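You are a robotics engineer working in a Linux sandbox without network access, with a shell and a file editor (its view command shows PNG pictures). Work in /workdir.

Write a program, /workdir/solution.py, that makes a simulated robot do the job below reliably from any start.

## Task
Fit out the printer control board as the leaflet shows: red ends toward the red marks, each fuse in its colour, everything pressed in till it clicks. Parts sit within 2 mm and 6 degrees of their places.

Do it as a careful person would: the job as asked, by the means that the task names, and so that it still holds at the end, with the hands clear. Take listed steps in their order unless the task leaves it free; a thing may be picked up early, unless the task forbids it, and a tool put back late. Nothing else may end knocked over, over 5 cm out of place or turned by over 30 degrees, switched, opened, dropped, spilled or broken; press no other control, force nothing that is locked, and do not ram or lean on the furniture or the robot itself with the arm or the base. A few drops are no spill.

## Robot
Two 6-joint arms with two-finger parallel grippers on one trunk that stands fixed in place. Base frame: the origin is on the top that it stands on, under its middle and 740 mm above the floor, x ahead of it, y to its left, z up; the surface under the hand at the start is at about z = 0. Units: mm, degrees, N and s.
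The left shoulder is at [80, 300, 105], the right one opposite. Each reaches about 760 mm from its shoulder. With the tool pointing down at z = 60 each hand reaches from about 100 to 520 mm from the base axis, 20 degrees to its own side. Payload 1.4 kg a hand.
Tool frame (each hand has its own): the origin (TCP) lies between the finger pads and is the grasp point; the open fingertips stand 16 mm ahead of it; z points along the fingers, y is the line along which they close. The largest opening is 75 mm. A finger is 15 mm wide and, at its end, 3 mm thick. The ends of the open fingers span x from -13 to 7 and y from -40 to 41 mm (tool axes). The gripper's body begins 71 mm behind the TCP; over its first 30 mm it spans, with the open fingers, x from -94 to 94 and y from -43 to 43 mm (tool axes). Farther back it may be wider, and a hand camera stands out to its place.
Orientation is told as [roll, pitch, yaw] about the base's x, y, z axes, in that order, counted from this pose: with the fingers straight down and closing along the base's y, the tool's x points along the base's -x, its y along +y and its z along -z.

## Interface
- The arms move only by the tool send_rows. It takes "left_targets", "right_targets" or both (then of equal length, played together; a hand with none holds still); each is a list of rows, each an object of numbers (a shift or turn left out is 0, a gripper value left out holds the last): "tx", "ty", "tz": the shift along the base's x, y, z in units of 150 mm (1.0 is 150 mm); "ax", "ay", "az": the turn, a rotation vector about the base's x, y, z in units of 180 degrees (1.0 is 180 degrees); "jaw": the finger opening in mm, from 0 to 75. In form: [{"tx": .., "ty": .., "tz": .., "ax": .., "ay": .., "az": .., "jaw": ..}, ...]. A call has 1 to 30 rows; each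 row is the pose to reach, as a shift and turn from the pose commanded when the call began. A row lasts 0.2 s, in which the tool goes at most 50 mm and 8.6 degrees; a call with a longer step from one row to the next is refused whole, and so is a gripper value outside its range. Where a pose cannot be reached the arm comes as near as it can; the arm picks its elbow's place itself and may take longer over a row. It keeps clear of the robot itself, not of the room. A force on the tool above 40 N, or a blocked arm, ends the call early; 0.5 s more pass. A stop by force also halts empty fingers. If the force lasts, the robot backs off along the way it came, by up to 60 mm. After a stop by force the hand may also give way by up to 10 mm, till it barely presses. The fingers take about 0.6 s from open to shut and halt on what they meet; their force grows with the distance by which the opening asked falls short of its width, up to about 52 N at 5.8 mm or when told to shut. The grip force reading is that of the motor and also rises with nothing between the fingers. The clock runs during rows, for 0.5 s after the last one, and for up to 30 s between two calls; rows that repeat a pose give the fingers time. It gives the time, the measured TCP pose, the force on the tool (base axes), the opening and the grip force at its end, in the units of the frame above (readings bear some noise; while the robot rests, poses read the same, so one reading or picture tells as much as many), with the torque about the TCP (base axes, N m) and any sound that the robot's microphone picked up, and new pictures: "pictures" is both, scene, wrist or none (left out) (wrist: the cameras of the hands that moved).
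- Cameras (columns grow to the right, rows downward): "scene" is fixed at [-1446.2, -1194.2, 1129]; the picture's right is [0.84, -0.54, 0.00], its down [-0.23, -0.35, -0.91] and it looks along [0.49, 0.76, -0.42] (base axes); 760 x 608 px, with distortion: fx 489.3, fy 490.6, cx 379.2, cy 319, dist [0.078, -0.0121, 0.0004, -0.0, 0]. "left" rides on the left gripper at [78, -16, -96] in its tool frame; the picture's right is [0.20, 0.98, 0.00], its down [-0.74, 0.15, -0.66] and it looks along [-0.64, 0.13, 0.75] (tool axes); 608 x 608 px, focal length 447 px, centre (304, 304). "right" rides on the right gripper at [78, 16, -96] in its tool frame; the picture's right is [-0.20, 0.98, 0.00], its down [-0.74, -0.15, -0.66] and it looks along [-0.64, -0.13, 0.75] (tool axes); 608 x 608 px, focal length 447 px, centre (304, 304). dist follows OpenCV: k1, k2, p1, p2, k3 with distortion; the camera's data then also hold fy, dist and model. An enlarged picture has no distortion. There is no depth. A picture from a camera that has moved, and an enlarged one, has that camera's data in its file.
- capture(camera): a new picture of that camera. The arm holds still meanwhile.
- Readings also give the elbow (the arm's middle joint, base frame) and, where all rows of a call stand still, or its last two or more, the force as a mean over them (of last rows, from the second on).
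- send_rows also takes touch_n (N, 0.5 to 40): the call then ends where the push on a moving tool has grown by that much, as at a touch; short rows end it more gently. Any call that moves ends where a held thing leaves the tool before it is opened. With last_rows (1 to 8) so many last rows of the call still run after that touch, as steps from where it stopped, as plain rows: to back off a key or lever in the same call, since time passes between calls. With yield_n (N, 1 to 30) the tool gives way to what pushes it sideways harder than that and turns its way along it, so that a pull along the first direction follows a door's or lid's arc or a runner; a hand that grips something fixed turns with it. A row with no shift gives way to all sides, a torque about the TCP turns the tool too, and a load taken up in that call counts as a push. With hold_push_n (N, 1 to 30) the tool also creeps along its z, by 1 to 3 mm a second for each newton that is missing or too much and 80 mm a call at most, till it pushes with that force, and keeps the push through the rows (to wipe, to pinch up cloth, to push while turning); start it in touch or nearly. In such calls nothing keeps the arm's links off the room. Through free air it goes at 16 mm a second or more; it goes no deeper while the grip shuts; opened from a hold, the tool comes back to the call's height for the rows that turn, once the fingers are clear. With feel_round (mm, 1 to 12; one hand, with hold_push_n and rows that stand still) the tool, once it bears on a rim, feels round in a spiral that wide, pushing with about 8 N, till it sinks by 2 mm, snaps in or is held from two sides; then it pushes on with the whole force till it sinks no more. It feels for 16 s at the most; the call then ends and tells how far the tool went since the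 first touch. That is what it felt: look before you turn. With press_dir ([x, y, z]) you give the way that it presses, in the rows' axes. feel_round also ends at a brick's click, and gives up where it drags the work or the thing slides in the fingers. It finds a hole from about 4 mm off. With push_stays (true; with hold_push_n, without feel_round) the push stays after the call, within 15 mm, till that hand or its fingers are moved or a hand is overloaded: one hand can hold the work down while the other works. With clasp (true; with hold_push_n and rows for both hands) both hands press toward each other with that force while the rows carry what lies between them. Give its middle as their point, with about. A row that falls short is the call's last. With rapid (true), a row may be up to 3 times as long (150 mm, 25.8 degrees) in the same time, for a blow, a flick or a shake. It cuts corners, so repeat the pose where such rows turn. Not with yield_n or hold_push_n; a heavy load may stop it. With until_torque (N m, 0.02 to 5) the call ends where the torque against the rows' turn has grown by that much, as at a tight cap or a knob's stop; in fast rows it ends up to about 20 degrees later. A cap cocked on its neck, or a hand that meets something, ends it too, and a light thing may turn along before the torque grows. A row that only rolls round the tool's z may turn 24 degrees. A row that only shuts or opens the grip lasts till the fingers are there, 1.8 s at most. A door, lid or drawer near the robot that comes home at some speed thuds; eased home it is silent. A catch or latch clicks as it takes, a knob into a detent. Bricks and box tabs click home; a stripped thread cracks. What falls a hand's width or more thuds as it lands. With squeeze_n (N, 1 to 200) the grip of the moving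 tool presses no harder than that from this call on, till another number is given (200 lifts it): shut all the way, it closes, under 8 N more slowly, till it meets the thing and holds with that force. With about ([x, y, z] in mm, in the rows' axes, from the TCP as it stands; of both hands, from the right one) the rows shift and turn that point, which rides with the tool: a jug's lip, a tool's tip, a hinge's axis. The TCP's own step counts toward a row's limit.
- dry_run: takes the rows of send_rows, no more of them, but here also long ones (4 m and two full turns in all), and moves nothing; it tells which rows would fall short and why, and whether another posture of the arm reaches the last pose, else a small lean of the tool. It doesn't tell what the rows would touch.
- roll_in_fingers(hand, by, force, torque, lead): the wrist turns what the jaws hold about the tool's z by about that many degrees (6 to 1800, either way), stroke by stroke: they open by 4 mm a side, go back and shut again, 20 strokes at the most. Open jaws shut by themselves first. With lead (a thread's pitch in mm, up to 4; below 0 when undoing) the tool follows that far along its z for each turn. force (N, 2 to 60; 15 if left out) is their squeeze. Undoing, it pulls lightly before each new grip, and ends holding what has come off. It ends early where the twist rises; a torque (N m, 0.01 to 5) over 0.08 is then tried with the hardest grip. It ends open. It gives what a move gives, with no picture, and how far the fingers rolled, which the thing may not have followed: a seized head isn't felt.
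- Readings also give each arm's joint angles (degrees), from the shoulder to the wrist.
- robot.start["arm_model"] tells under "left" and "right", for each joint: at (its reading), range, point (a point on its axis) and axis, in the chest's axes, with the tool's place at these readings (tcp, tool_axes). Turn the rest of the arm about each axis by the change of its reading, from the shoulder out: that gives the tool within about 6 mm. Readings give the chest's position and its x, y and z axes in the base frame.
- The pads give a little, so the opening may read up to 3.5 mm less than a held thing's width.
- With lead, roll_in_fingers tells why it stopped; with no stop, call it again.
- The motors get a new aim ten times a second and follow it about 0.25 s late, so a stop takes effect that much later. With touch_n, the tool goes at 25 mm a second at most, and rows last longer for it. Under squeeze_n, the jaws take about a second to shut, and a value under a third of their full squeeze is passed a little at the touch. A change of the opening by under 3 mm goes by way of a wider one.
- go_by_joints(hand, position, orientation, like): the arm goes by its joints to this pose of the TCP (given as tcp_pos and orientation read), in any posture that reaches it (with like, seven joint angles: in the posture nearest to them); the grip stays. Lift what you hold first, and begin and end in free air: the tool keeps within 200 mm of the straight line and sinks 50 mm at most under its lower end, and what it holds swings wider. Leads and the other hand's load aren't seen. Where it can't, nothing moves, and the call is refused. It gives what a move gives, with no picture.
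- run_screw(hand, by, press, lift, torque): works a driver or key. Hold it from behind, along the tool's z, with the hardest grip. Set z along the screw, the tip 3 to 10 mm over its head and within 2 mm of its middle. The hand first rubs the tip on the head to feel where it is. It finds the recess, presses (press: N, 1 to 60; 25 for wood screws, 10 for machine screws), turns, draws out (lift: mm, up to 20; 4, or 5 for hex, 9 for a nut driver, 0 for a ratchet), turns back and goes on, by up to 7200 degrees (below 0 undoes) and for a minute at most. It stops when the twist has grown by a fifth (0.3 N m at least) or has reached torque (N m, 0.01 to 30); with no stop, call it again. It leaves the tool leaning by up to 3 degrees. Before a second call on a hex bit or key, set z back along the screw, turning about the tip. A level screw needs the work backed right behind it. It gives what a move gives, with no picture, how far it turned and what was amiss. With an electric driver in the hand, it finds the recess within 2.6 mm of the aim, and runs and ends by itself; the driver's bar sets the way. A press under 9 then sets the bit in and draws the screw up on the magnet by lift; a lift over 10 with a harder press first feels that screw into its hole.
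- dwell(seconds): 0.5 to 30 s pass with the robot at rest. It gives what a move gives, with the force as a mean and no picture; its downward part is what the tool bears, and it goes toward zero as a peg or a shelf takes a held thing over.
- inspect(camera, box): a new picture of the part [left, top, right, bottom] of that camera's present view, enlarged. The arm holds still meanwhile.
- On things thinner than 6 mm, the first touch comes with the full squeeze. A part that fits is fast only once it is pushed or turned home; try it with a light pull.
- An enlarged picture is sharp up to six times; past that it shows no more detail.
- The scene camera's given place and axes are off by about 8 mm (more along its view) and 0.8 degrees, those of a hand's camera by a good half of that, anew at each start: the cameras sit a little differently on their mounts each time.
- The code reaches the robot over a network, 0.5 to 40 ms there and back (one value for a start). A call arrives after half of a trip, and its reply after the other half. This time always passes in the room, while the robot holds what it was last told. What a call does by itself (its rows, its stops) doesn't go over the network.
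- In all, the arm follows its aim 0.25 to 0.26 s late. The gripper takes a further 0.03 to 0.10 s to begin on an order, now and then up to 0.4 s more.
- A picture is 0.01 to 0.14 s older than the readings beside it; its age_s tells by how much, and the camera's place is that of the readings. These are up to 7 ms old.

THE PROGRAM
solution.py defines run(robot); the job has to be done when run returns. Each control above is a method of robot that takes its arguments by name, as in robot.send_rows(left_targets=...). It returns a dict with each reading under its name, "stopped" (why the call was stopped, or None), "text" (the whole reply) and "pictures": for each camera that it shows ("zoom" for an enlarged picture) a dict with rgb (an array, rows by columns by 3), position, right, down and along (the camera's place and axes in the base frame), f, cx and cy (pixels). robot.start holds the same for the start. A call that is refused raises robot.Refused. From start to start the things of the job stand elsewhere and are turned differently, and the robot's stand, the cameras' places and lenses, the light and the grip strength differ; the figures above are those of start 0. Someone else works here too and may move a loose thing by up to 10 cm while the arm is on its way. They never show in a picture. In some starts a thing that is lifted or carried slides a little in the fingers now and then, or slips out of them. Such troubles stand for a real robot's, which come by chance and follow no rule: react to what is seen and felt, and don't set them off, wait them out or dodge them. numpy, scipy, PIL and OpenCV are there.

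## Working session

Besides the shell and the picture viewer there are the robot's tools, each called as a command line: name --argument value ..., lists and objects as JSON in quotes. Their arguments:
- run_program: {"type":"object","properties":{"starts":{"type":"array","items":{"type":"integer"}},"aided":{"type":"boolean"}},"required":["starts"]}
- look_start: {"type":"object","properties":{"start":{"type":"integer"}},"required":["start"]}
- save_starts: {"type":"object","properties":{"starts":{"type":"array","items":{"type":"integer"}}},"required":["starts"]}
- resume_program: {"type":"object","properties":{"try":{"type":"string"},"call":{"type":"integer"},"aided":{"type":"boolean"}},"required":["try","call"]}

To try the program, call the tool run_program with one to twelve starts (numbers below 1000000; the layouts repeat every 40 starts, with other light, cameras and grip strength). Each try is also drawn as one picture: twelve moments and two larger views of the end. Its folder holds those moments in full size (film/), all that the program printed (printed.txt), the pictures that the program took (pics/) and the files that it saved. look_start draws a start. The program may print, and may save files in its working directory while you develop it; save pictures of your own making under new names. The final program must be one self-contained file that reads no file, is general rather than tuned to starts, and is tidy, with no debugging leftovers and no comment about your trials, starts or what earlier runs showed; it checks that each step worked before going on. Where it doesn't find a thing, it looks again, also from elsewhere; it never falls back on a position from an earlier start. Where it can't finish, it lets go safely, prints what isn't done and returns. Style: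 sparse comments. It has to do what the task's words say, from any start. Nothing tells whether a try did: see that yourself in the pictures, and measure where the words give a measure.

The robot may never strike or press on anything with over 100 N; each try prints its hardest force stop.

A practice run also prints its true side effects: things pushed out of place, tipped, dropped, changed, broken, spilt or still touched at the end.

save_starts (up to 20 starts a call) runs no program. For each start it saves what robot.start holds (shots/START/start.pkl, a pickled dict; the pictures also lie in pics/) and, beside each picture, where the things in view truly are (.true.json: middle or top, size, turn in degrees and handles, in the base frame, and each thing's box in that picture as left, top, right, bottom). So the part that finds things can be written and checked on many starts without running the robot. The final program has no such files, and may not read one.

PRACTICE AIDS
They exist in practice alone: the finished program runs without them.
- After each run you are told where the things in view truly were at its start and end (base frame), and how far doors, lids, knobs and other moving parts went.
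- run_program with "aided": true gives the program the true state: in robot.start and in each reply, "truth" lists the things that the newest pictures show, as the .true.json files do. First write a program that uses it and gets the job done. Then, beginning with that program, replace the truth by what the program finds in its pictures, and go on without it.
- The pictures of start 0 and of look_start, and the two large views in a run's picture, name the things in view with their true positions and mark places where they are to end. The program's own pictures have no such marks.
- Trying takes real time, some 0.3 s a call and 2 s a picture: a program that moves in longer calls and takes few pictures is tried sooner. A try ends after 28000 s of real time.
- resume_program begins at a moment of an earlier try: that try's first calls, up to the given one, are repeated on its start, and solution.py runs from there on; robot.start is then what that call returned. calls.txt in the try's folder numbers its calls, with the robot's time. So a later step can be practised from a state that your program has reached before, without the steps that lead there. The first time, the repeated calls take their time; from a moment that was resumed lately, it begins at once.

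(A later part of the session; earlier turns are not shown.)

```bash
mkdir -p /workdir/dev; cd /workdir/dev; cat > kin.py <<'EOF'
import numpy as np, pickle
from scipy.spatial.transform import Rotation as Rot
R0=np.diag([-1.,1,-1])
def rpy2R(o): return Rot.from_euler('xyz',o,degrees=True).as_matrix()@R0
def R2rpy(R): return Rot.from_matrix(R@R0.T).as_euler('xyz',degrees=True)
def rv(v):
    th=np.linalg.norm(v)
    if th<1e-12: return np.eye(3)
    k=v/th; K=np.array([[0,-k[2],k[1]],[k[2],0,-k[0]],[-k[1],k[0],0]])
    return np.eye(3)+np.sin(th)*K+(1-np.cos(th))*K@K
IDX=[0,1,3,4,5,6]
class Kin:
    def __init__(s,m,chest=(0,0,105.1)):
        s.at=np.array(m['at'])[IDX]; s.rng=np.array(m['range'])[IDX]
        s.pt=np.array(m['point'])[IDX]+chest; s.ax=np.array(m['axis'])[IDX]; s.ax/=np.linalg.norm(s.ax,axis=1)[:,None]
        s.tcp=np.array(m['tcp'])+chest; s.R=np.array(m['tool_axes']).T
    def fk(s,q,jac=False):
        R=np.eye(3); t=np.zeros(3); P=[];A=[]
        for i in range(6):
            P.append(R@s.pt[i]+t); A.append(R@s.ax[i])
            Ri=rv(s.ax[i]*np.radians(q[i]-s.at[i]))
            t=t+R@(s.pt[i]-Ri@s.pt[i]); R=R@Ri
        p=R@s.tcp+t; Rt=R@s.R
        if jac:
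            J=np.array([np.r_[np.cross(a,p-pp),a] for a,pp in zip(A,P)]).T
            return p,Rt,J,np.array(P)
        return p,Rt
    def ik(s,p,R,q0=None,lim=True):
        q=s.at.copy() if q0 is None else np.array(q0,float)
        for it in range(60):
            pp,RR,J,_=s.fk(q,True)
            e=np.r_[p-pp,200*Rot.from_matrix(R@RR.T).as_rotvec()]
            if np.linalg.norm(e)<0.05: break
            J[3:]*=200
            dq=np.degrees(np.linalg.solve(J.T@J+25*np.eye(6),J.T@e))
            dq*=min(1,25/np.abs(dq).max())
            q=q+dq
            if lim: q=np.clip(q,s.rng[:,0],s.rng[:,1])
        return q,np.linalg.norm(e)
if __name__=='__main__':
    d=pickle.load(open('../shots/0/start.pkl','rb'))
    k=Kin(d['arm_model']['left'])
    np.set_printoptions(precision=1,suppress=True,linewidth=200)
    for z in [10,40,100,150,200,260]:
        for r in [40,80,120,160,200,300,400,500,550]:
            q,e=k.ik(np.array([60+r,300,z]),rpy2R([0,0,0]),lim=False)
            print(z,r,q,round(e,1))
EOF
python3 kin.py
```

```text
10 40 [  0.  -44.3 158.1  66.3  90.    0. ] 0.0
10 80 [  0.  -30.7 153.4  57.3  90.    0. ] 0.0
10 120 [  0.  -18.9 147.2  51.8  90.    0. ] 0.0
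10 160 [  0.   -8.8 139.8  48.9  90.    0. ] 0.0
10 200 [  0.    0.3 131.5  48.1  90.    0. ] 0.0
10 300 [  0.   20.7 106.9  52.4  90.    0. ] 0.0
10 400 [ 0.  42.1 73.3 64.6 90.   0. ] 0.0
10 500 [ 0.  66.6 29.8 83.1 90.   0. ] 27.5
10 550 [ 0.  70.2 25.  83.8 90.   0. ] 75.3
40 40 [  0.  -45.4 151.5  74.   90.    0. ] 0.0
40 80 [  0.  -33.1 147.3  65.7  90.    0. ] 0.0
40 120 [  0.  -21.9 141.7  60.2  90.    0. ] 0.0
40 160 [  0.  -11.9 134.9  57.   90.    0. ] 0.0
40 200 [  0.   -2.7 127.   55.7  90.    0. ] 0.0
40 300 [  0.   18.4 102.8  58.9  90.    0. ] 0.0
40 400 [ 0.  40.9 68.4 70.7 90.   0. ] 0.0
40 500 [ 0.  66.  24.9 88.6 90.   0. ] 38.0
40 550 [ 0.  68.9 21.7 88.1 90.   0. ] 84.3
100 40 [  0.  -44.2 137.5  86.7  90.    0. ] 0.0
100 80 [  0.  -34.  134.1  80.   90.    0. ] 0.0
100 120 [  0.  -24.2 129.2  75.   90.    0. ] 0.0
100 160 [  0.  -14.8 123.1  71.7  90.    0. ] 0.0
100 200 [  0.   -5.8 115.8  70.   90.    0. ] 0.0
100 300 [ 0.  15.9 92.1 72.  90.   0. ] 0.0
100 400 [ 0.  41.4 54.  84.7 90.   0. ] 0.0
100 500 [ 0.  61.8 21.7 95.7 90.   0. ] 60.5
100 550 [ 0.  63.5 21.7 93.2 90.   0. ] 104.0
150 40 [  0.  -41.  124.8  96.2  90.    0. ] 0.0
150 80 [  0.  -32.2 121.8  90.4  90.    0. ] 0.0
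150 120 [  0.  -23.3 117.3  86.   90.    0. ] 0.0
150 160 [  0.  -14.6 111.6  83.   90.    0. ] 0.0
150 200 [  0.   -5.9 104.6  81.4  90.    0. ] 0.0
150 300 [ 0.  16.2 80.3 83.4 90.   0. ] 0.0
150 400 [  0.   48.   30.2 101.7  90.    0. ] 0.0
150 500 [ 0.  57.3 21.7 99.9 90.   0. ] 82.1
150 550 [ 0.  59.3 21.7 97.2 90.   0. ] 124.1
200 40 [  0.  -36.3 111.  105.3  90.    0. ] 0.0
200 80 [  0.  -28.5 108.1 100.4  90.    0. ] 0.0
200 120 [  0.  -20.5 103.9  96.6  90.    0. ] 0.0
200 160 [  0.  -12.3  98.2  94.1  90.    0. ] 0.0
200 200 [ 0.  -3.9 91.1 92.8 90.   0. ] 0.0
200 300 [ 0.  19.2 64.7 96.1 90.   0. ] 0.0
200 400 [  0.   47.7  21.7 110.3  90.    0. ] 28.9
200 500 [  0.   53.2  21.7 103.8  90.    0. ] 107.0
200 550 [  0.   55.4  21.7 100.9  90.    0. ] 147.5
260 40 [  0.  -28.9  92.1 116.8  90.    0. ] 0.0
260 80 [  0.  -21.9  89.1 112.8  90.    0. ] 0.0
260 120 [  0.  -14.5  84.7 109.8  90.    0. ] 0.0
260 160 [  0.   -6.6  78.6 108.   90.    0. ] 0.0
260 200 [  0.    1.9  70.5 107.6  90.    0. ] 0.0
260 300 [  0.   31.3  30.2 118.5  90.    0. ] 0.0
260 400 [  0.   42.9  21.7 114.7  90.    0. ] 67.1
260 500 [  0.   48.7  21.7 107.9  90.    0. ] 140.7
260 550 [  0.   51.   21.7 105.   90.    0. ] 179.3
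```

```bash
cd /workdir; cat > solution.py <<'EOF'
import numpy as np, pickle
from scipy.spatial.transform import Rotation as Rot
R0=np.diag([-1.,1,-1])
def show(r):
    print(r['text']); print('---')
def run(robot):
    def go(h,p,o):
        try:
            r=robot.go_by_joints(hand=h,position=p,orientation=o); show(r)
        except robot.Refused as e: print('refused',p,o,e)
    go('left',[380,130,230],[0,-25,-12])
    r=robot.capture(camera='left'); show(r); print(r.keys())
    for b in [(0,0,304,304),(304,0,608,304),(0,200,304,504),(304,200,608,504)]:
        r=robot.inspect(camera='left',box=list(b)); show(r)
    print({k:(v if k!='rgb' else v.shape) for k,v in r['pictures']['zoom'].items()})
    go('left',[300,66,130],[0,0,-12])
    r=robot.capture(camera='left'); show(r)
    print(r.get('truth'))
    go('left',[250,300,150],[0,0,-12])
    r=robot.capture(camera='left'); show(r)
    go('right',[230,-250,150],[0,0,12])
    r=robot.capture(camera='right'); show(r)
    print(r.get('truth'))
    r=robot.inspect(camera='scene',box=[530,260,650,380]); show(r)
EOF
```

```text
(no output)
```

run_program --starts '[0]' --aided true

```text
start 0: the program ran to its end; ended at 5 s after 13 calls; force stops 0; side effects: none; picture: runs/005_start0/film.png
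truly, at the start (base frame, mm): control board middle [347.0, 66.0, 25.0], turned -2.0 degrees; stepper driver middle [407.0, 178.0, 11.0], turned -31.0 degrees; stepper driver middle [461.0, 245.0, 17.0], turned 98.0 degrees; stepper driver middle [401.0, 357.0, 17.0], turned 124.0 degrees; terminal block middle [272.0, -81.0, 12.0], turned 158.0 degrees; fan bridge middle [418.0, -288.0, 25.0], turned -127.0 degrees; driver tray middle [368.0, 338.0, 7.0], turned -91.0 degrees; fuse tray middle [346.0, -257.0, 7.0], turned -85.0 degrees; control board leaflet middle [616.0, 105.0, 133.0], turned -95.0 degrees; label feeder middle [319.0, -660.0, 38.0], turned -90.0 degrees; shipping label middle [286.0, -660.0, 75.0], turned -90.0 degrees; cable clip packet middle [148.0, -625.0, 13.0], turned -86.0 degrees
truly, at the end (base frame, mm): control board middle [347.0, 66.0, 25.0], turned -2.0 degrees; stepper driver middle [293.0, 252.0, 17.0], turned 161.0 degrees; stepper driver middle [407.0, 178.0, 11.0], turned -31.0 degrees; stepper driver middle [461.0, 245.0, 17.0], turned 98.0 degrees; stepper driver middle [401.0, 357.0, 17.0], turned 124.0 degrees; red fuse middle [394.0, -65.0, 2.0], turned -139.0 degrees; blue fuse middle [171.0, -15.0, 2.0], turned -26.0 degrees; terminal block middle [272.0, -81.0, 12.0], turned 158.0 degrees; terminal block middle [272.0, -240.0, 18.0], turned -31.0 degrees; fan bridge middle [418.0, -288.0, 25.0], turned -127.0 degrees; fuse tray middle [346.0, -257.0, 7.0], turned -85.0 degrees; driver tray middle [368.0, 338.0, 7.0], turned -91.0 degrees; cable clip packet middle [148.0, -625.0, 13.0], turned -86.0 degrees; control board leaflet middle [616.0, 105.0, 133.0], turned -95.0 degrees; shipping label middle [286.0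, -660.0, 75.0], turned -90.0 degrees; label feeder middle [319.0, -660.0, 38.0], turned -90.0 degrees
, -8.1, 0.0, 106.5, 81.5, 90.4, -9.5]
left_elbow: [42.0, 301.4, 366.7]
right_tcp_pos: [230.2, -249.3, 150.0]
right_orientation: [0.2, 0.1, 11.9]
right_ft_force: [0.3, 1.3, -0.6]
right_moment: [-0.03, -0.01, -0.02]
right_grip_width: 75.1
right_grip_force: 0.1
right_joint angles: [15.5, -10.7, 0.0, 108.6, 82.2, 89.8, 3.6]
right_elbow: [32.3, -307.8, 364.1]
chest position: [0.0, -0.0, 105.1]
chest axes: [[1.0, -0.0001, 0.0], [0.0001, 1.0, 0.0], [0.0, 0.0, 1.0]]
---
taken
---
[{'name': 'control board', 'centre': [347.0, 66.0, 25.0], 'size': [215.0, 115.0, 51.0], 'yaw': -2.0, 'tilt': 0, 'foot_top_z': [0.0, 51.0]}, {'name': 'stepper driver', 'centre': [293.0, 252.0, 17.0], 'size': [15.0, 21.0, 22.0], 'yaw': 161.0, 'tilt': 0, 'foot_top_z': [6.0, 28.0]}, {'name': 'stepper driver', 'centre': [461.0, 245.0, 17.0], 'size': [15.0, 21.0, 22.0], 'yaw': 98.0, 'tilt': 0, 'foot_top_z': [6.0, 28.0]}, {'name': 'stepper driver', 'centre': [401.0, 357.0, 17.0], 'size': [15.0, 21.0, 22.0], 'yaw': 124.0, 'tilt': 0, 'foot_top_z': [6.0, 28.0]}, {'name': 'terminal block', 'centre': [272.0, -81.0, 12.0], 'size': [20.0, 13.0, 23.0], 'yaw': 158.0, 'tilt': 0, 'foot_top_z': [0.0, 23.0]}, {'name': 'terminal block', 'centre': [272.0, -240.0, 18.0], 'size': [20.0, 13.0, 23.0], 'yaw': -31.0, 'tilt': 0, 'foot_top_z': [6.0, 29.0]}, {'name': 'fan bridge', 'centre': [418.0, -288.0, 25.0], 'size': [206.0, 44.0, 44.0], 'yaw': -127.0, 'tilt': 2, 'foot_top_z': [0.0, 50.0]}, {'name': 'fuse tray', 'centre': [346.0, -257.0, 7.0], 'size': [290.0, 220.0, 13.0], 'yaw': -85.0, 'tilt': 0, 'foot_top_z': [0.0, 13.0]}, {'name': 'driver tray', 'centre': [368.0, 338.0, 7.0], 'size': [290.0, 220.0, 13.0], 'yaw': -91.0, 'tilt':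 0, 'foot_top_z': [0.0, 13.0]}, {'name': 'cable clip packet', 'centre': [148.0, -625.0, 13.0], 'size': [56.0, 40.0, 26.0], 'yaw': -86.0, 'tilt': 0, 'foot_top_z': [0.0, 26.0]}, {'name': 'control board leaflet', 'centre': [616.0, 105.0, 133.0], 'size': [420.0, 193.0, 265.0], 'yaw': -95.0, 'tilt': 0, 'foot_top_z': [0.0, 265.0]}, {'name': 'shipping label', 'centre': [286.0, -660.0, 75.0], 'size': [91.0, 100.0, 0.0], 'yaw': -90.0, 'tilt': 0, 'foot_top_z': [74.0, 76.0]}, {'name': 'label feeder', 'centre': [319.0, -660.0, 38.0], 'size': [120.0, 118.0, 75.0], 'yaw': -90.0, 'tilt': 0, 'foot_top_z': [0.0, 75.0]}, {'name': 'printed pulley', 'centre': [48.0, -630.0, 13.0], 'size': [44.0, 44.0, 26.0], 'yaw': -90.0, 'tilt': 0, 'foot_top_z': [0.0, 26.0]}]
5.11 times; it has an f, cx and cy of its own
---
```

```bash
cd /workdir/runs/005_start0; ls . pics film; cat calls.txt; head -60 printed.txt | cut -c1-400
```

```text
.:
calls.txt
film
film.png
pics
printed.txt
solution.py

film:
00_0s.png
01_0s.png
02_0s.png
03_0s.png
04_0s.png
05_0s.png
06_5s.png
07_5s.png
08_5s.png
09_5s.png
10_5s.png
11_5s.png

pics:
000_left.json
000_left.png
000_right.json
000_right.png
000_scene.json
000_scene.png
002_left.json
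002_left.png
003_zoom.json
003_zoom.png
004_zoom.json
004_zoom.png
005_zoom.json
005_zoom.png
006_zoom.json
006_zoom.png
008_left.json
008_left.png
010_left.json
010_left.png
012_right.json
012_right.png
013_zoom.json
013_zoom.png
1 1.1 s go_by_joints
2 1.1 s capture
3 1.2 s inspect
4 1.2 s inspect
5 1.2 s inspect
6 1.3 s inspect
7 2.1 s go_by_joints
8 2.2 s capture
9 3.3 s go_by_joints
10 3.4 s capture
11 4.5 s go_by_joints
12 4.5 s capture
13 4.6 s inspect
clock: 1.1
left_tcp_pos: [380.7, 129.5, 228.7]
left_orientation: [-0.1, -24.6, -12.2]
left_ft_force: [3.2, -2.7, 1.0]
left_moment: [-0.03, 0.04, -0.08]
left_grip_width: 74.9
left_grip_force: 0.0
left_joint angles: [29.3, 12.0, 0.0, 67.8, 76.6, 97.0, 15.7]
left_elbow: [123.9, 262.1, 364.4]
right_tcp_pos: [398.8, -297.3, 131.2]
right_orientation: [0.3, -0.3, -0.2]
right_ft_force: [1.4, 0.0, 1.7]
right_moment: [0.01, 0.01, -0.01]
right_grip_width: 75.1
right_grip_force: 0.2
right_joint angles: [0.2, 24.8, 0.0, 72.8, 82.1, 89.7, 0.5]
right_elbow: [193.3, -297.1, 343.8]
chest position: [0.0, -0.0, 105.1]
chest axes: [[1.0, 0.0, 0.0], [0.0, 1.0, 0.0], [0.0, 0.0, 1.0]]
---
taken
---
dict_keys(['stopped', 'text', 'taken', 'truth', 'pictures'])
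2.00 times; it has an f, cx and cy of its own
---
2.00 times; it has an f, cx and cy of its own
---
2.00 times; it has an f, cx and cy of its own
---
2.00 times; it has an f, cx and cy of its own
---
{'position': array([268.1, 137.1, 283.7]), 'right': array([ 0.0292,  0.9959, -0.0864]), 'down': array([0.4193, 0.0663, 0.9054]), 'along': array([ 0.9074, -0.0627, -0.4157]), 'f': 894.6, 'cx': 0.0, 'cy': 208.0, 'age_s': 0.037, 'rgb': (608, 608, 3)}
clock: 2.1
left_tcp_pos: [301.3, 66.6, 131.4]
left_orientation: [-0.3, -0.6, -12.3]
left_ft_force: [0.1, -0.1, -0.3]
left_moment: [-0.01, -0.03, -0.06]
left_grip_width: 74.9
left_grip_force: 0.1
left_joint angles: [40.5, 22.2, 0.0, 76.5, 80.7, 90.0, 28.2]
left_elbow: [150.2, 220.5, 350.9]
right_tcp_pos: [398.8, -297.5, 131.2]
right_orientation: [0.3, -0.3, -0.3]
right_ft_force: [1.5, 0.4, 0.5]
right_moment: [0.02, -0.01, -0.01]
right_grip_width: 75.1
right_grip_force: 0.0
right_joint angles: [0.2, 24.8, 0.0, 72.8, 82.1, 89.7, 0.5]
right_elbow: [193.3, -297.1, 343.8]
chest position: [0.0, -0.0, 105.1]
chest axes: [[1.0, 0.0, 0.0], [0.0, 1.0, 0.0], [0.0, 0.0, 1.0]]
---
taken
---
[{'name': 'control board', 'centre': [347.0, 66.0, 25.0], 'size': [215.0, 115.0, 51.0], 'yaw': -2.0, 'tilt': 0, 'foot_top_z': [0.0, 51.0]}, {'name': 'stepper driver', 'centre': [407.0, 178.0, 11.0], 'size': [15.0, 21.0, 22.0], 'yaw': -31.0, 'tilt': 0, 'foot_top_z': [0.0, 22.0]}, {'name': 'stepper driver', 'centre': [461.0, 245.0, 17.0], 'size': [15.0, 21.0, 22.0], 'yaw': 98.0, 'tilt': 0, 'foot_top
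clock: 3.3
left_tcp_pos: [251.5, 301.0, 149.4]
left_orientation: [0.4, -0.1, -11.7]
left_ft_force: [2.8, -1.8, 1.6]
left_moment: [0.03, -0.02, 0.06]
```

View /workdir/runs/005_start0/film.png

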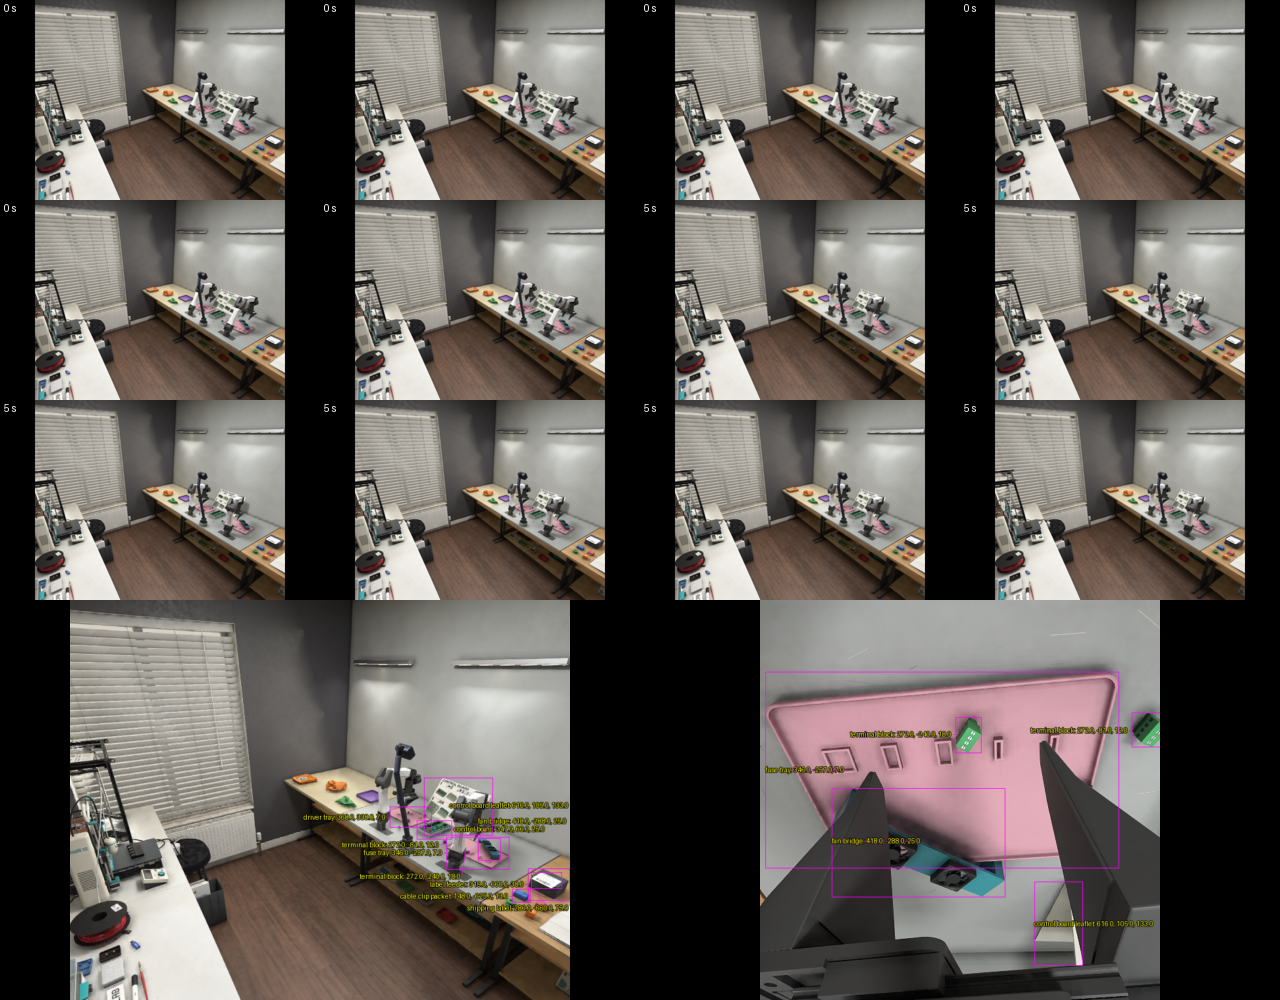

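View /workdir/runs/005_start0/pics/002_left.png

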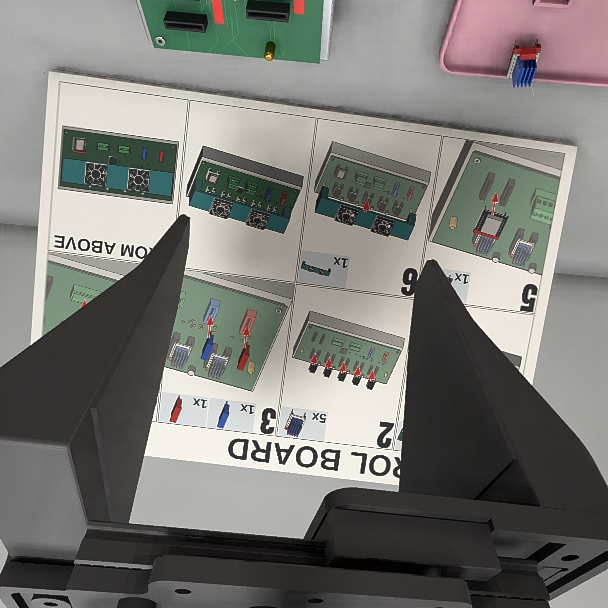

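View /workdir/runs/005_start0/pics/008_left.png

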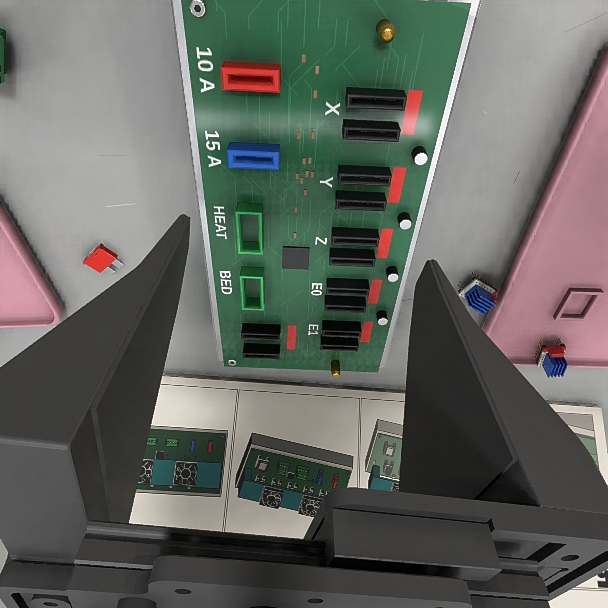

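View /workdir/runs/005_start0/pics/013_zoom.png

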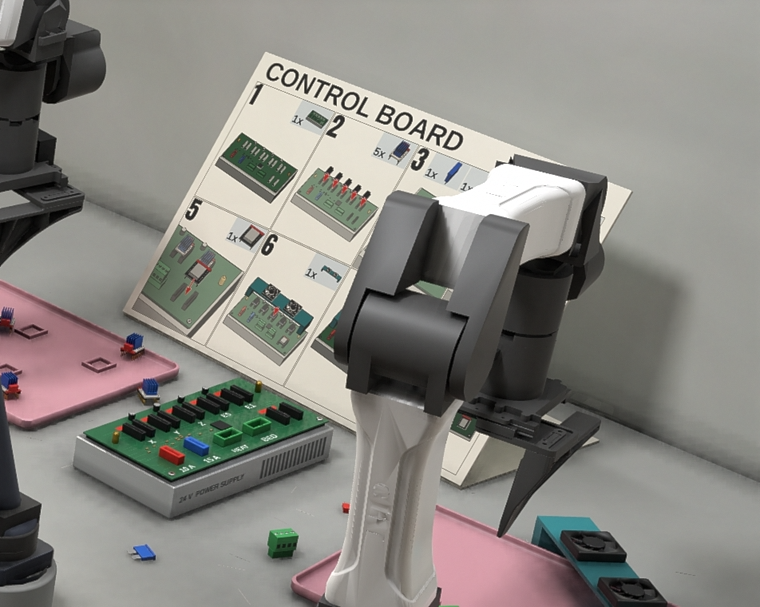

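```bash
cd /workdir; cat > solution.py <<'EOF'
import numpy as np, pickle
def run(robot):
    def go(h,p,o):
        try:
            r=robot.go_by_joints(hand=h,position=p,orientation=o)
        except robot.Refused as e: print('refused',p,o,e)
    def zoom(h,P,size):
        c=robot.capture(camera=h)['pictures'][h]
        for p,s in zip(P,size):
            d=np.array(p)-c['position']; z=d@c['along']
            u=c['cx']+c['f']*(d@c['right'])/z; v=c['cy']+c['f']*(d@c['down'])/z
            w=c['f']*s/z/2
            u=np.clip(u,w,608-w); v=np.clip(v,w,608-w)
            r=robot.inspect(camera=h,box=[int(u-w),int(v-w),int(u+w),int(v+w)]); print(p,r['text'])
    go('left',[380,130,330],[0,-55,-12])
    r=robot.capture(camera='left')
    for b in [(0,0,200,200),(200,0,400,200),(400,0,600,200),(0,150,200,350),(200,150,400,350),(400,150,600,350)]:
        r=robot.inspect(camera='left',box=list(b))
    go('left',[400,66,170],[0,-10,-12])
    zoom('left',[[347,66,40],[407,178,11],[394,-65,2]],[230,50,50])
    go('left',[420,250,120],[0,-10,-12])
    zoom('left',[[407,178,11],[461,245,17],[401,357,17]],[45,45,45])
    go('right',[330,-160,120],[0,0,12])
    zoom('right',[[272,-81,12],[272,-240,18],[394,-65,2]],[45,45,45])
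    go('right',[230,-120,120],[0,0,12])
    zoom('right',[[272,-81,12],[272,-240,18],[171,-15,2]],[45,45,45])
EOF
```

```text
(no output)
```

run_program --starts '[0]'

```text
start 0: the program crashed; ended at 1 s after 11 calls; force stops 0; side effects: none; picture: runs/006_start0/film.png
truly, at the start (base frame, mm): control board middle [347.0, 66.0, 25.0], turned -2.0 degrees; stepper driver middle [407.0, 178.0, 11.0], turned -31.0 degrees; stepper driver middle [461.0, 245.0, 17.0], turned 98.0 degrees; stepper driver middle [401.0, 357.0, 17.0], turned 124.0 degrees; terminal block middle [272.0, -81.0, 12.0], turned 158.0 degrees; fan bridge middle [418.0, -288.0, 25.0], turned -127.0 degrees; driver tray middle [368.0, 338.0, 7.0], turned -91.0 degrees; fuse tray middle [346.0, -257.0, 7.0], turned -85.0 degrees; control board leaflet middle [616.0, 105.0, 133.0], turned -95.0 degrees; label feeder middle [319.0, -660.0, 38.0], turned -90.0 degrees; shipping label middle [286.0, -660.0, 75.0], turned -90.0 degrees; cable clip packet middle [148.0, -625.0, 13.0], turned -86.0 degrees
truly, at the end (base frame, mm): control board middle [347.0, 66.0, 25.0], turned -2.0 degrees; terminal block middle [272.0, -81.0, 12.0], turned 158.0 degrees; fan bridge middle [418.0, -288.0, 25.0], turned -127.0 degrees; fuse tray middle [346.0, -257.0, 7.0], turned -85.0 degrees; control board leaflet middle [616.0, 105.0, 133.0], turned -95.0 degrees; label feeder middle [319.0, -660.0, 38.0], turned -90.0 degrees; shipping label middle [286.0, -660.0, 75.0], turned -90.0 degrees; driver tray middle [368.0, 338.0, 7.0], turned -91.0 degrees; cable clip packet middle [148.0, -625.0, 13.0], turned -86.0 degrees
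refused [400, 66, 170] [0, -10, -12] it found no way there; nothing moved
Traceback (most recent call last):
  File "solution.py", line 20, in run
    zoom('left',[[347,66,40],[407,178,11],[394,-65,2]],[230,50,50])
    ~~~~^^^^^^^^^^^^^^^^^^^^^^^^^^^^^^^^^^^^^^^^^^^^^^^^^^^^^^^^^^^
  File "solution.py", line 14, in zoom
    r=robot.inspect(camera=h,box=[int(u-w),int(v-w),int(u+w),int(v+w)]); print(p,r['text'])
Refused: -861 is not a number from 0 to 608
```

```bash
cd /workdir; cat > dev/mont.py <<'EOF'
import sys, cv2, numpy as np
def mont(files,out,cols=3,size=None,flip=False):
    ims=[cv2.imread(f) if isinstance(f,str) else f for f in files]
    if size: ims=[cv2.resize(i,(size,int(size*i.shape[0]/i.shape[1])),interpolation=cv2.INTER_AREA) for i in ims]
    if flip: ims=[i[::-1,::-1].copy() for i in ims]
    h=max(i.shape[0] for i in ims); w=max(i.shape[1] for i in ims)
    rows=(len(ims)+cols-1)//cols
    M=np.zeros((rows*h,cols*w,3),np.uint8)
    for k,i in enumerate(ims):
        r,c=divmod(k,cols); M[r*h:r*h+i.shape[0],c*w:c*w+i.shape[1]]=i
        if isinstance(files[k],str): cv2.putText(M,files[k].split('/')[-1][:-4],(c*w+3,r*h+14),0,0.45,(0,255,255),1)
    cv2.imwrite(out,M)
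if __name__=='__main__':
    a=sys.argv[1:]
    mont(a[4:],a[0],int(a[1]),int(a[2]),a[3]=='1')
EOF
cd runs/006_start0/pics; python3 /workdir/dev/mont.py /tmp/m.png 3 500 1 008_zoom.png 007_zoom.png 006_zoom.png 005_zoom.png 004_zoom.png 003_zoom.png
```

```text
(no output)
```

View /tmp/m.png

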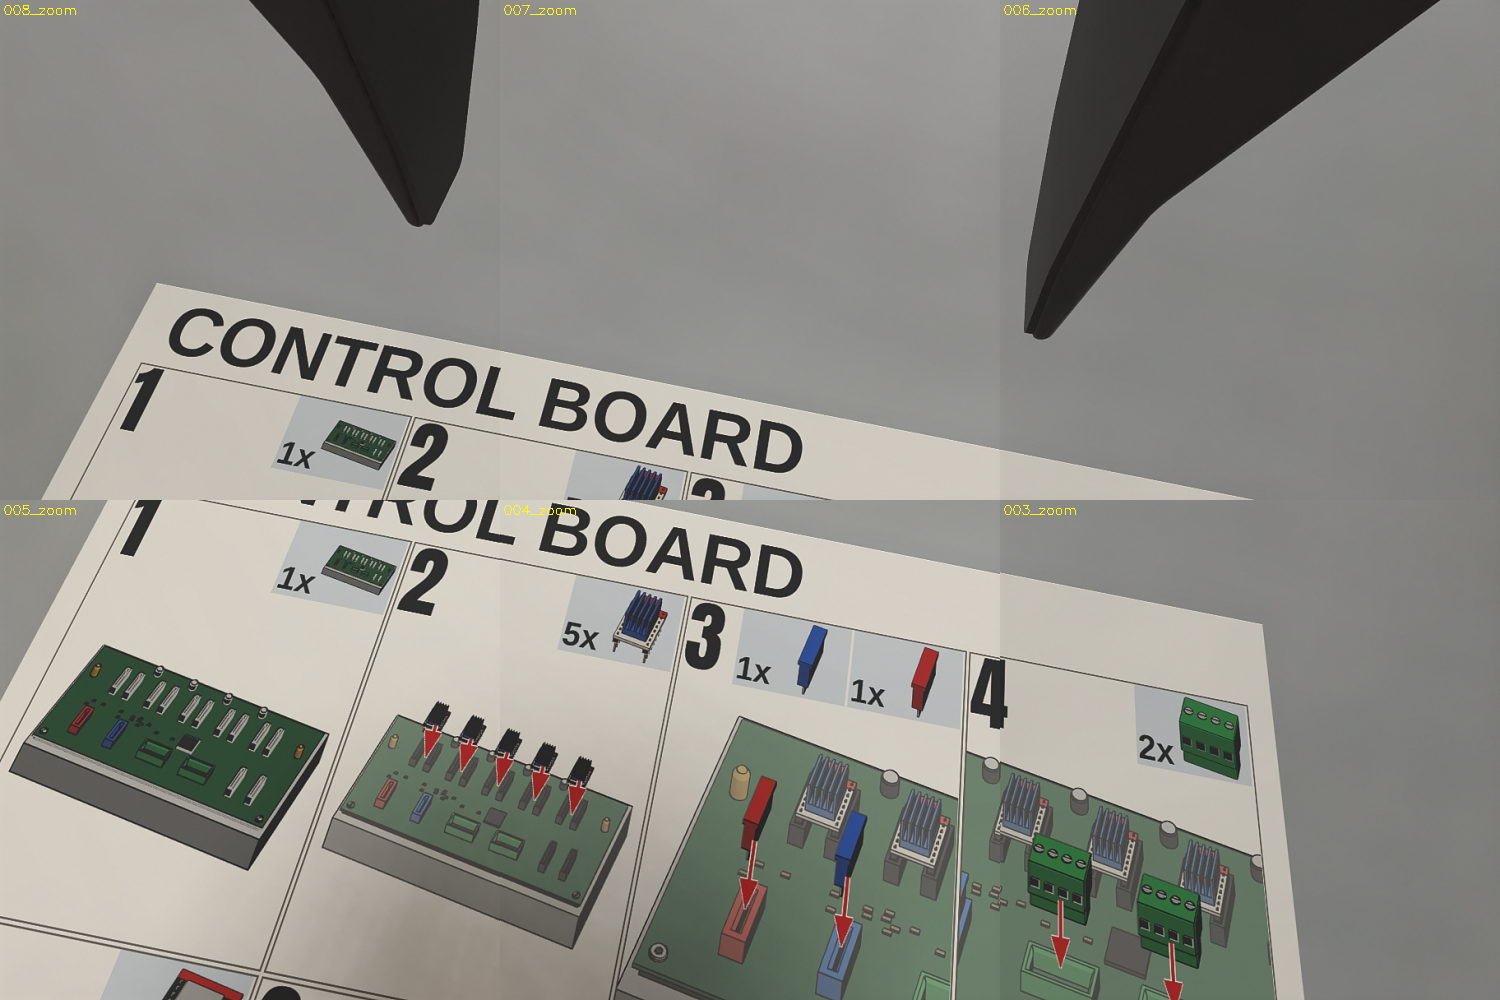

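```bash
cd /workdir; cat > solution.py <<'EOF'
import numpy as np, pickle
def run(robot):
    def go(h,p,o):
        try:
            r=robot.go_by_joints(hand=h,position=p,orientation=o)
        except robot.Refused as e: print('refused',p,o,e)
    def zoom(h,P,size):
        c=robot.capture(camera=h)['pictures'][h]
        for p,s in zip(P,size):
            d=np.array(p)-c['position']; z=d@c['along']
            u=c['cx']+c['f']*(d@c['right'])/z; v=c['cy']+c['f']*(d@c['down'])/z
            w=min(300,c['f']*s/z/2)
            u=np.clip(u,w,608-w); v=np.clip(v,w,608-w)
            r=robot.inspect(camera=h,box=[int(u-w),int(v-w),int(u+w),int(v+w)]); print(p,r['text'])
    go('left',[390,130,230],[0,-45,-12])
    r=robot.capture(camera='left')
    for b in [(0,0,200,200),(200,0,400,200),(400,0,600,200)]:
        r=robot.inspect(camera='left',box=list(b))
    go('left',[400,66,170],[0,-20,-12])
    zoom('left',[[347,66,40],[407,178,11],[394,-65,2]],[230,50,50])
    go('left',[420,250,120],[0,-10,-12])
    zoom('left',[[407,178,11],[461,245,17],[401,357,17]],[45,45,45])
    go('right',[330,-160,120],[0,0,12])
    zoom('right',[[272,-81,12],[272,-240,18],[394,-65,2]],[45,45,45])
    go('right',[230,-120,120],[0,0,12])
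    zoom('right',[[272,-81,12],[272,-240,18],[171,-15,2]],[45,45,45])
EOF
```

```text
(no output)
```

run_program --starts '[0]'

```text
start 0: the program ran to its end; ended at 6 s after 25 calls; force stops 0; side effects: none; picture: runs/007_start0/film.png
truly, at the start (base frame, mm): control board middle [347.0, 66.0, 25.0], turned -2.0 degrees; stepper driver middle [407.0, 178.0, 11.0], turned -31.0 degrees; stepper driver middle [461.0, 245.0, 17.0], turned 98.0 degrees; stepper driver middle [401.0, 357.0, 17.0], turned 124.0 degrees; terminal block middle [272.0, -81.0, 12.0], turned 158.0 degrees; fan bridge middle [418.0, -288.0, 25.0], turned -127.0 degrees; driver tray middle [368.0, 338.0, 7.0], turned -91.0 degrees; fuse tray middle [346.0, -257.0, 7.0], turned -85.0 degrees; control board leaflet middle [616.0, 105.0, 133.0], turned -95.0 degrees; label feeder middle [319.0, -660.0, 38.0], turned -90.0 degrees; shipping label middle [286.0, -660.0, 75.0], turned -90.0 degrees; cable clip packet middle [148.0, -625.0, 13.0], turned -86.0 degrees
truly, at the end (base frame, mm): control board middle [347.0, 66.0, 25.0], turned -2.0 degrees; stepper driver middle [407.0, 178.0, 11.0], turned -31.0 degrees; stepper driver middle [461.0, 245.0, 17.0], turned 98.0 degrees; stepper driver middle [401.0, 357.0, 17.0], turned 124.0 degrees; red fuse middle [394.0, -65.0, 2.0], turned -139.0 degrees; blue fuse middle [171.0, -15.0, 2.0], turned -26.0 degrees; terminal block middle [272.0, -81.0, 12.0], turned 158.0 degrees; terminal block middle [272.0, -240.0, 18.0], turned -31.0 degrees; wireless module middle [343.0, -128.0, 13.0], turned -96.0 degrees; fan bridge middle [418.0, -288.0, 25.0], turned -127.0 degrees; driver tray middle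 [368.0, 338.0, 7.0], turned -91.0 degrees; fuse tray middle [346.0, -257.0, 7.0], turned -85.0 degrees; control board leaflet middle [616.0, 105.0, 133.0], turned -95.0 degrees
[347, 66, 40] 1.01 times; it has an f, cx and cy of its own
[407, 178, 11] 5.48 times; it has an f, cx and cy of its own
[394, -65, 2] 5.63 times; it has an f, cx and cy of its own
[407, 178, 11] 5.58 times; it has an f, cx and cy of its own
[461, 245, 17] 6.61 times; it has an f, cx and cy of its own
[401, 357, 17] 5.15 times; it has an f, cx and cy of its own
[272, -81, 12] 5.15 times; it has an f, cx and cy of its own
[272, -240, 18] 4.98 times; it has an f, cx and cy of its own
[394, -65, 2] 7.79 times; it has an f, cx and cy of its own
[272, -81, 12] 7.07 times; it has an f, cx and cy of its own
[272, -240, 18] 6.99 times; it has an f, cx and cy of its own
[171, -15, 2] 5.38 times; it has an f, cx and cy of its own
```

```bash
cd /workdir/runs/007_start0/pics; ls *.png; python3 /workdir/dev/mont.py /tmp/m.png 2 608 1 005_zoom.png 004_zoom.png 003_zoom.png 008_zoom.png;  python3 /workdir/dev/mont.py /tmp/m2.png 4 400 1 009_zoom.png 010_zoom.png 013_zoom.png 014_zoom.png 015_zoom.png 018_zoom.png 019_zoom.png 020_zoom.png 023_zoom.png 024_zoom.png 025_zoom.png 017_right.png
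```

```text
000_left.png
000_right.png
000_scene.png
002_left.png
003_zoom.png
004_zoom.png
005_zoom.png
007_left.png
008_zoom.png
009_zoom.png
010_zoom.png
012_left.png
013_zoom.png
014_zoom.png
015_zoom.png
017_right.png
018_zoom.png
019_zoom.png
020_zoom.png
023_right.png
024_zoom.png
025_zoom.png
026_zoom.png[ WARN:0@0.088] global loadsave.cpp:275 findDecoder imread_('023_zoom.png'): can't open/read file: check file path/integrity
Traceback (most recent call last):
  File "/workdir/dev/mont.py", line 15, in <module>
    mont(a[4:],a[0],int(a[1]),int(a[2]),a[3]=='1')
    ~~~~^^^^^^^^^^^^^^^^^^^^^^^^^^^^^^^^^^^^^^^^^^
  File "/workdir/dev/mont.py", line 4, in mont
    if size: ims=[cv2.resize(i,(size,int(size*i.shape[0]/i.shape[1])),interpolation=cv2.INTER_AREA) for i in ims]
                                              ^^^^^^^
AttributeError: 'NoneType' object has no attribute 'shape'
```

View /tmp/m.png

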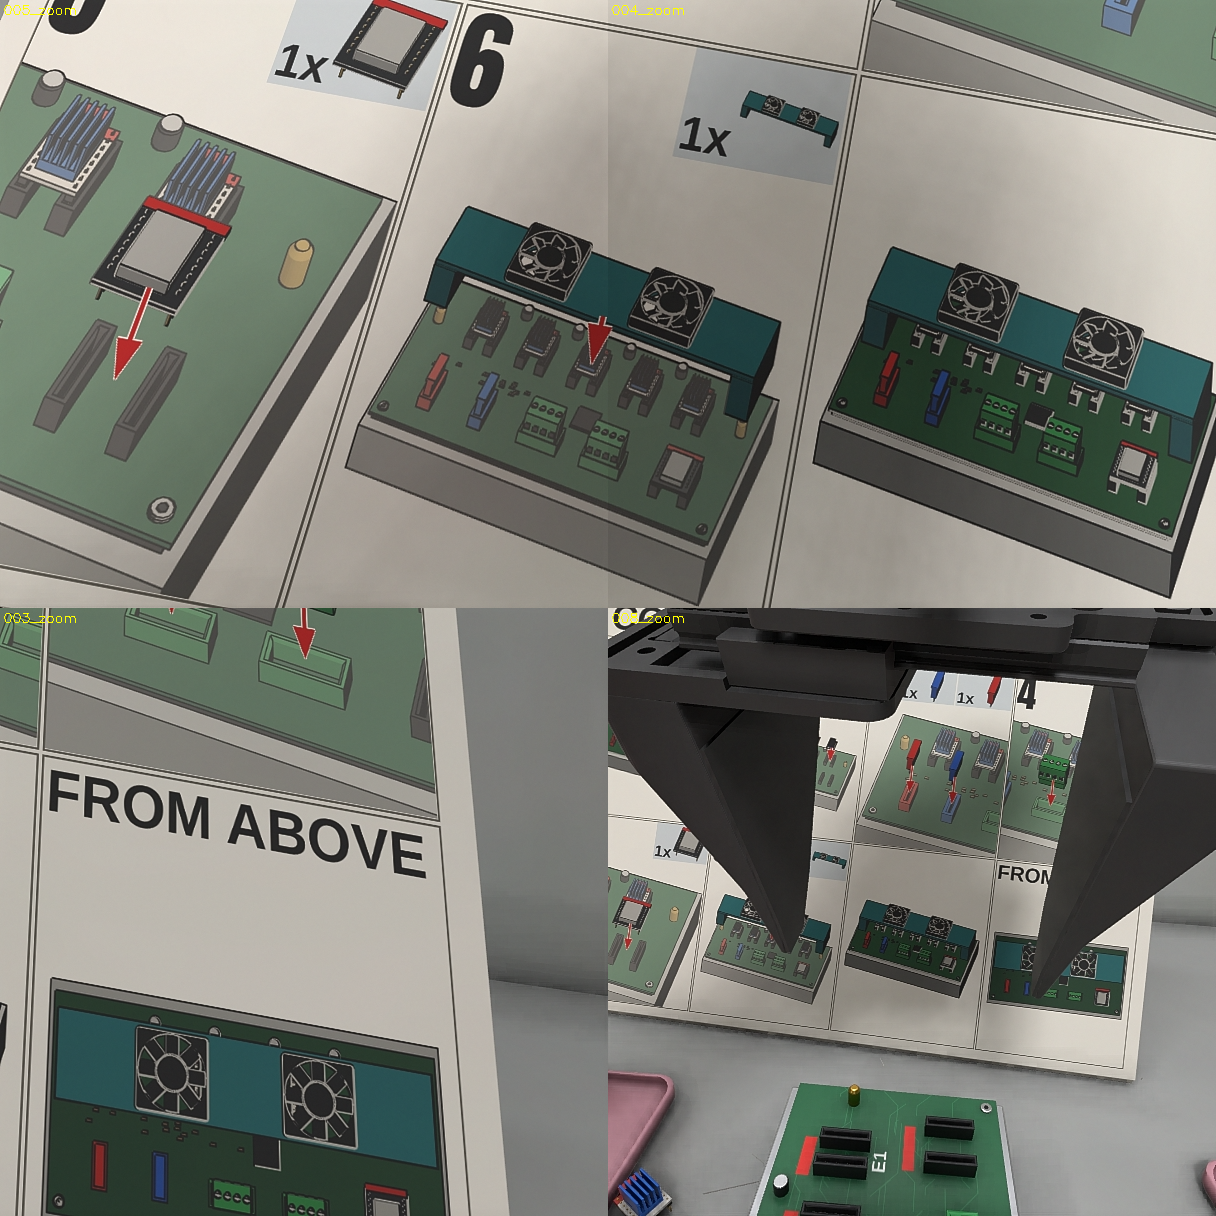

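View /tmp/m2.png

```text
The path /tmp/m2.png does not exist. Please provide a valid path.
```

```bash
cd /workdir/runs/007_start0/pics; python3 /workdir/dev/mont.py /tmp/m2.png 4 400 1 009_zoom.png 010_zoom.png 013_zoom.png 014_zoom.png 015_zoom.png 018_zoom.png 019_zoom.png 020_zoom.png 026_zoom.png 024_zoom.png 025_zoom.png 017_right.png; cat ../calls.txt | tail -8
```

```text
18 4.7 s inspect
19 4.7 s inspect
20 4.8 s inspect
21 5.7 s go_by_joints
22 5.7 s capture
23 5.7 s inspect
24 5.8 s inspect
25 5.8 s inspect
```

View /tmp/m2.png

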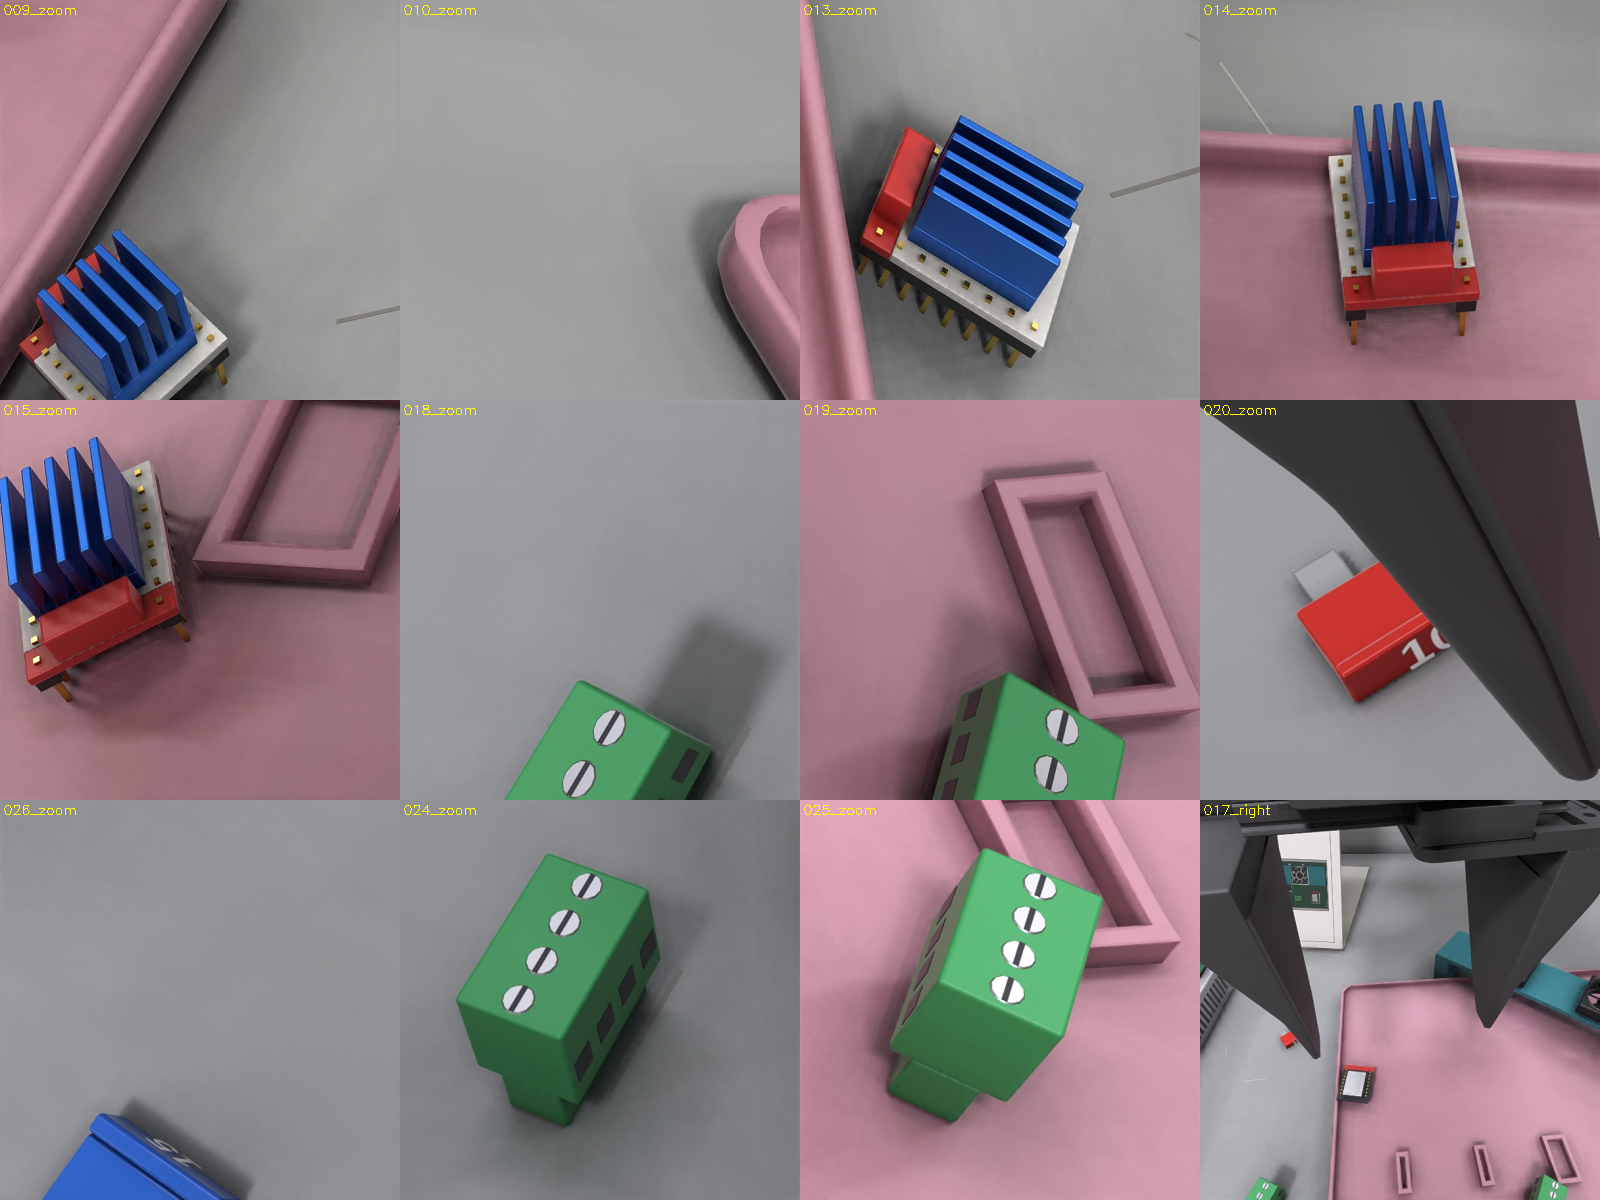

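```bash
cd /workdir; cat > solution.py <<'EOF'
import numpy as np, pickle, json
def run(robot):
    T=[]
    def go(h,r,b,z,pitch):
        s=1 if h=='left' else -1
        b=b*s
        p=[60+r*np.cos(np.radians(b)),s*300+r*np.sin(np.radians(b)),z]
        try:
            robot.go_by_joints(hand=h,position=[float(v) for v in p],orientation=[0,pitch,b])
        except robot.Refused as e: print('refused',h,p,e); return
        r=robot.capture(camera=h)
        T.append(r.get('truth'))
    T.append(robot.start['truth'])
    for h in ('left','right'):
        go(h,260,-45,230,-12)
        go(h,160,-75,160,0)
        go(h,140,-10,160,0)
        go(h,140,60,160,0)
        go(h,260,40,230,-12)
        go(h,260,0,260,-18)
    json.dump(T,open('truth.json','w'))
EOF
```

```text
(no output)
```

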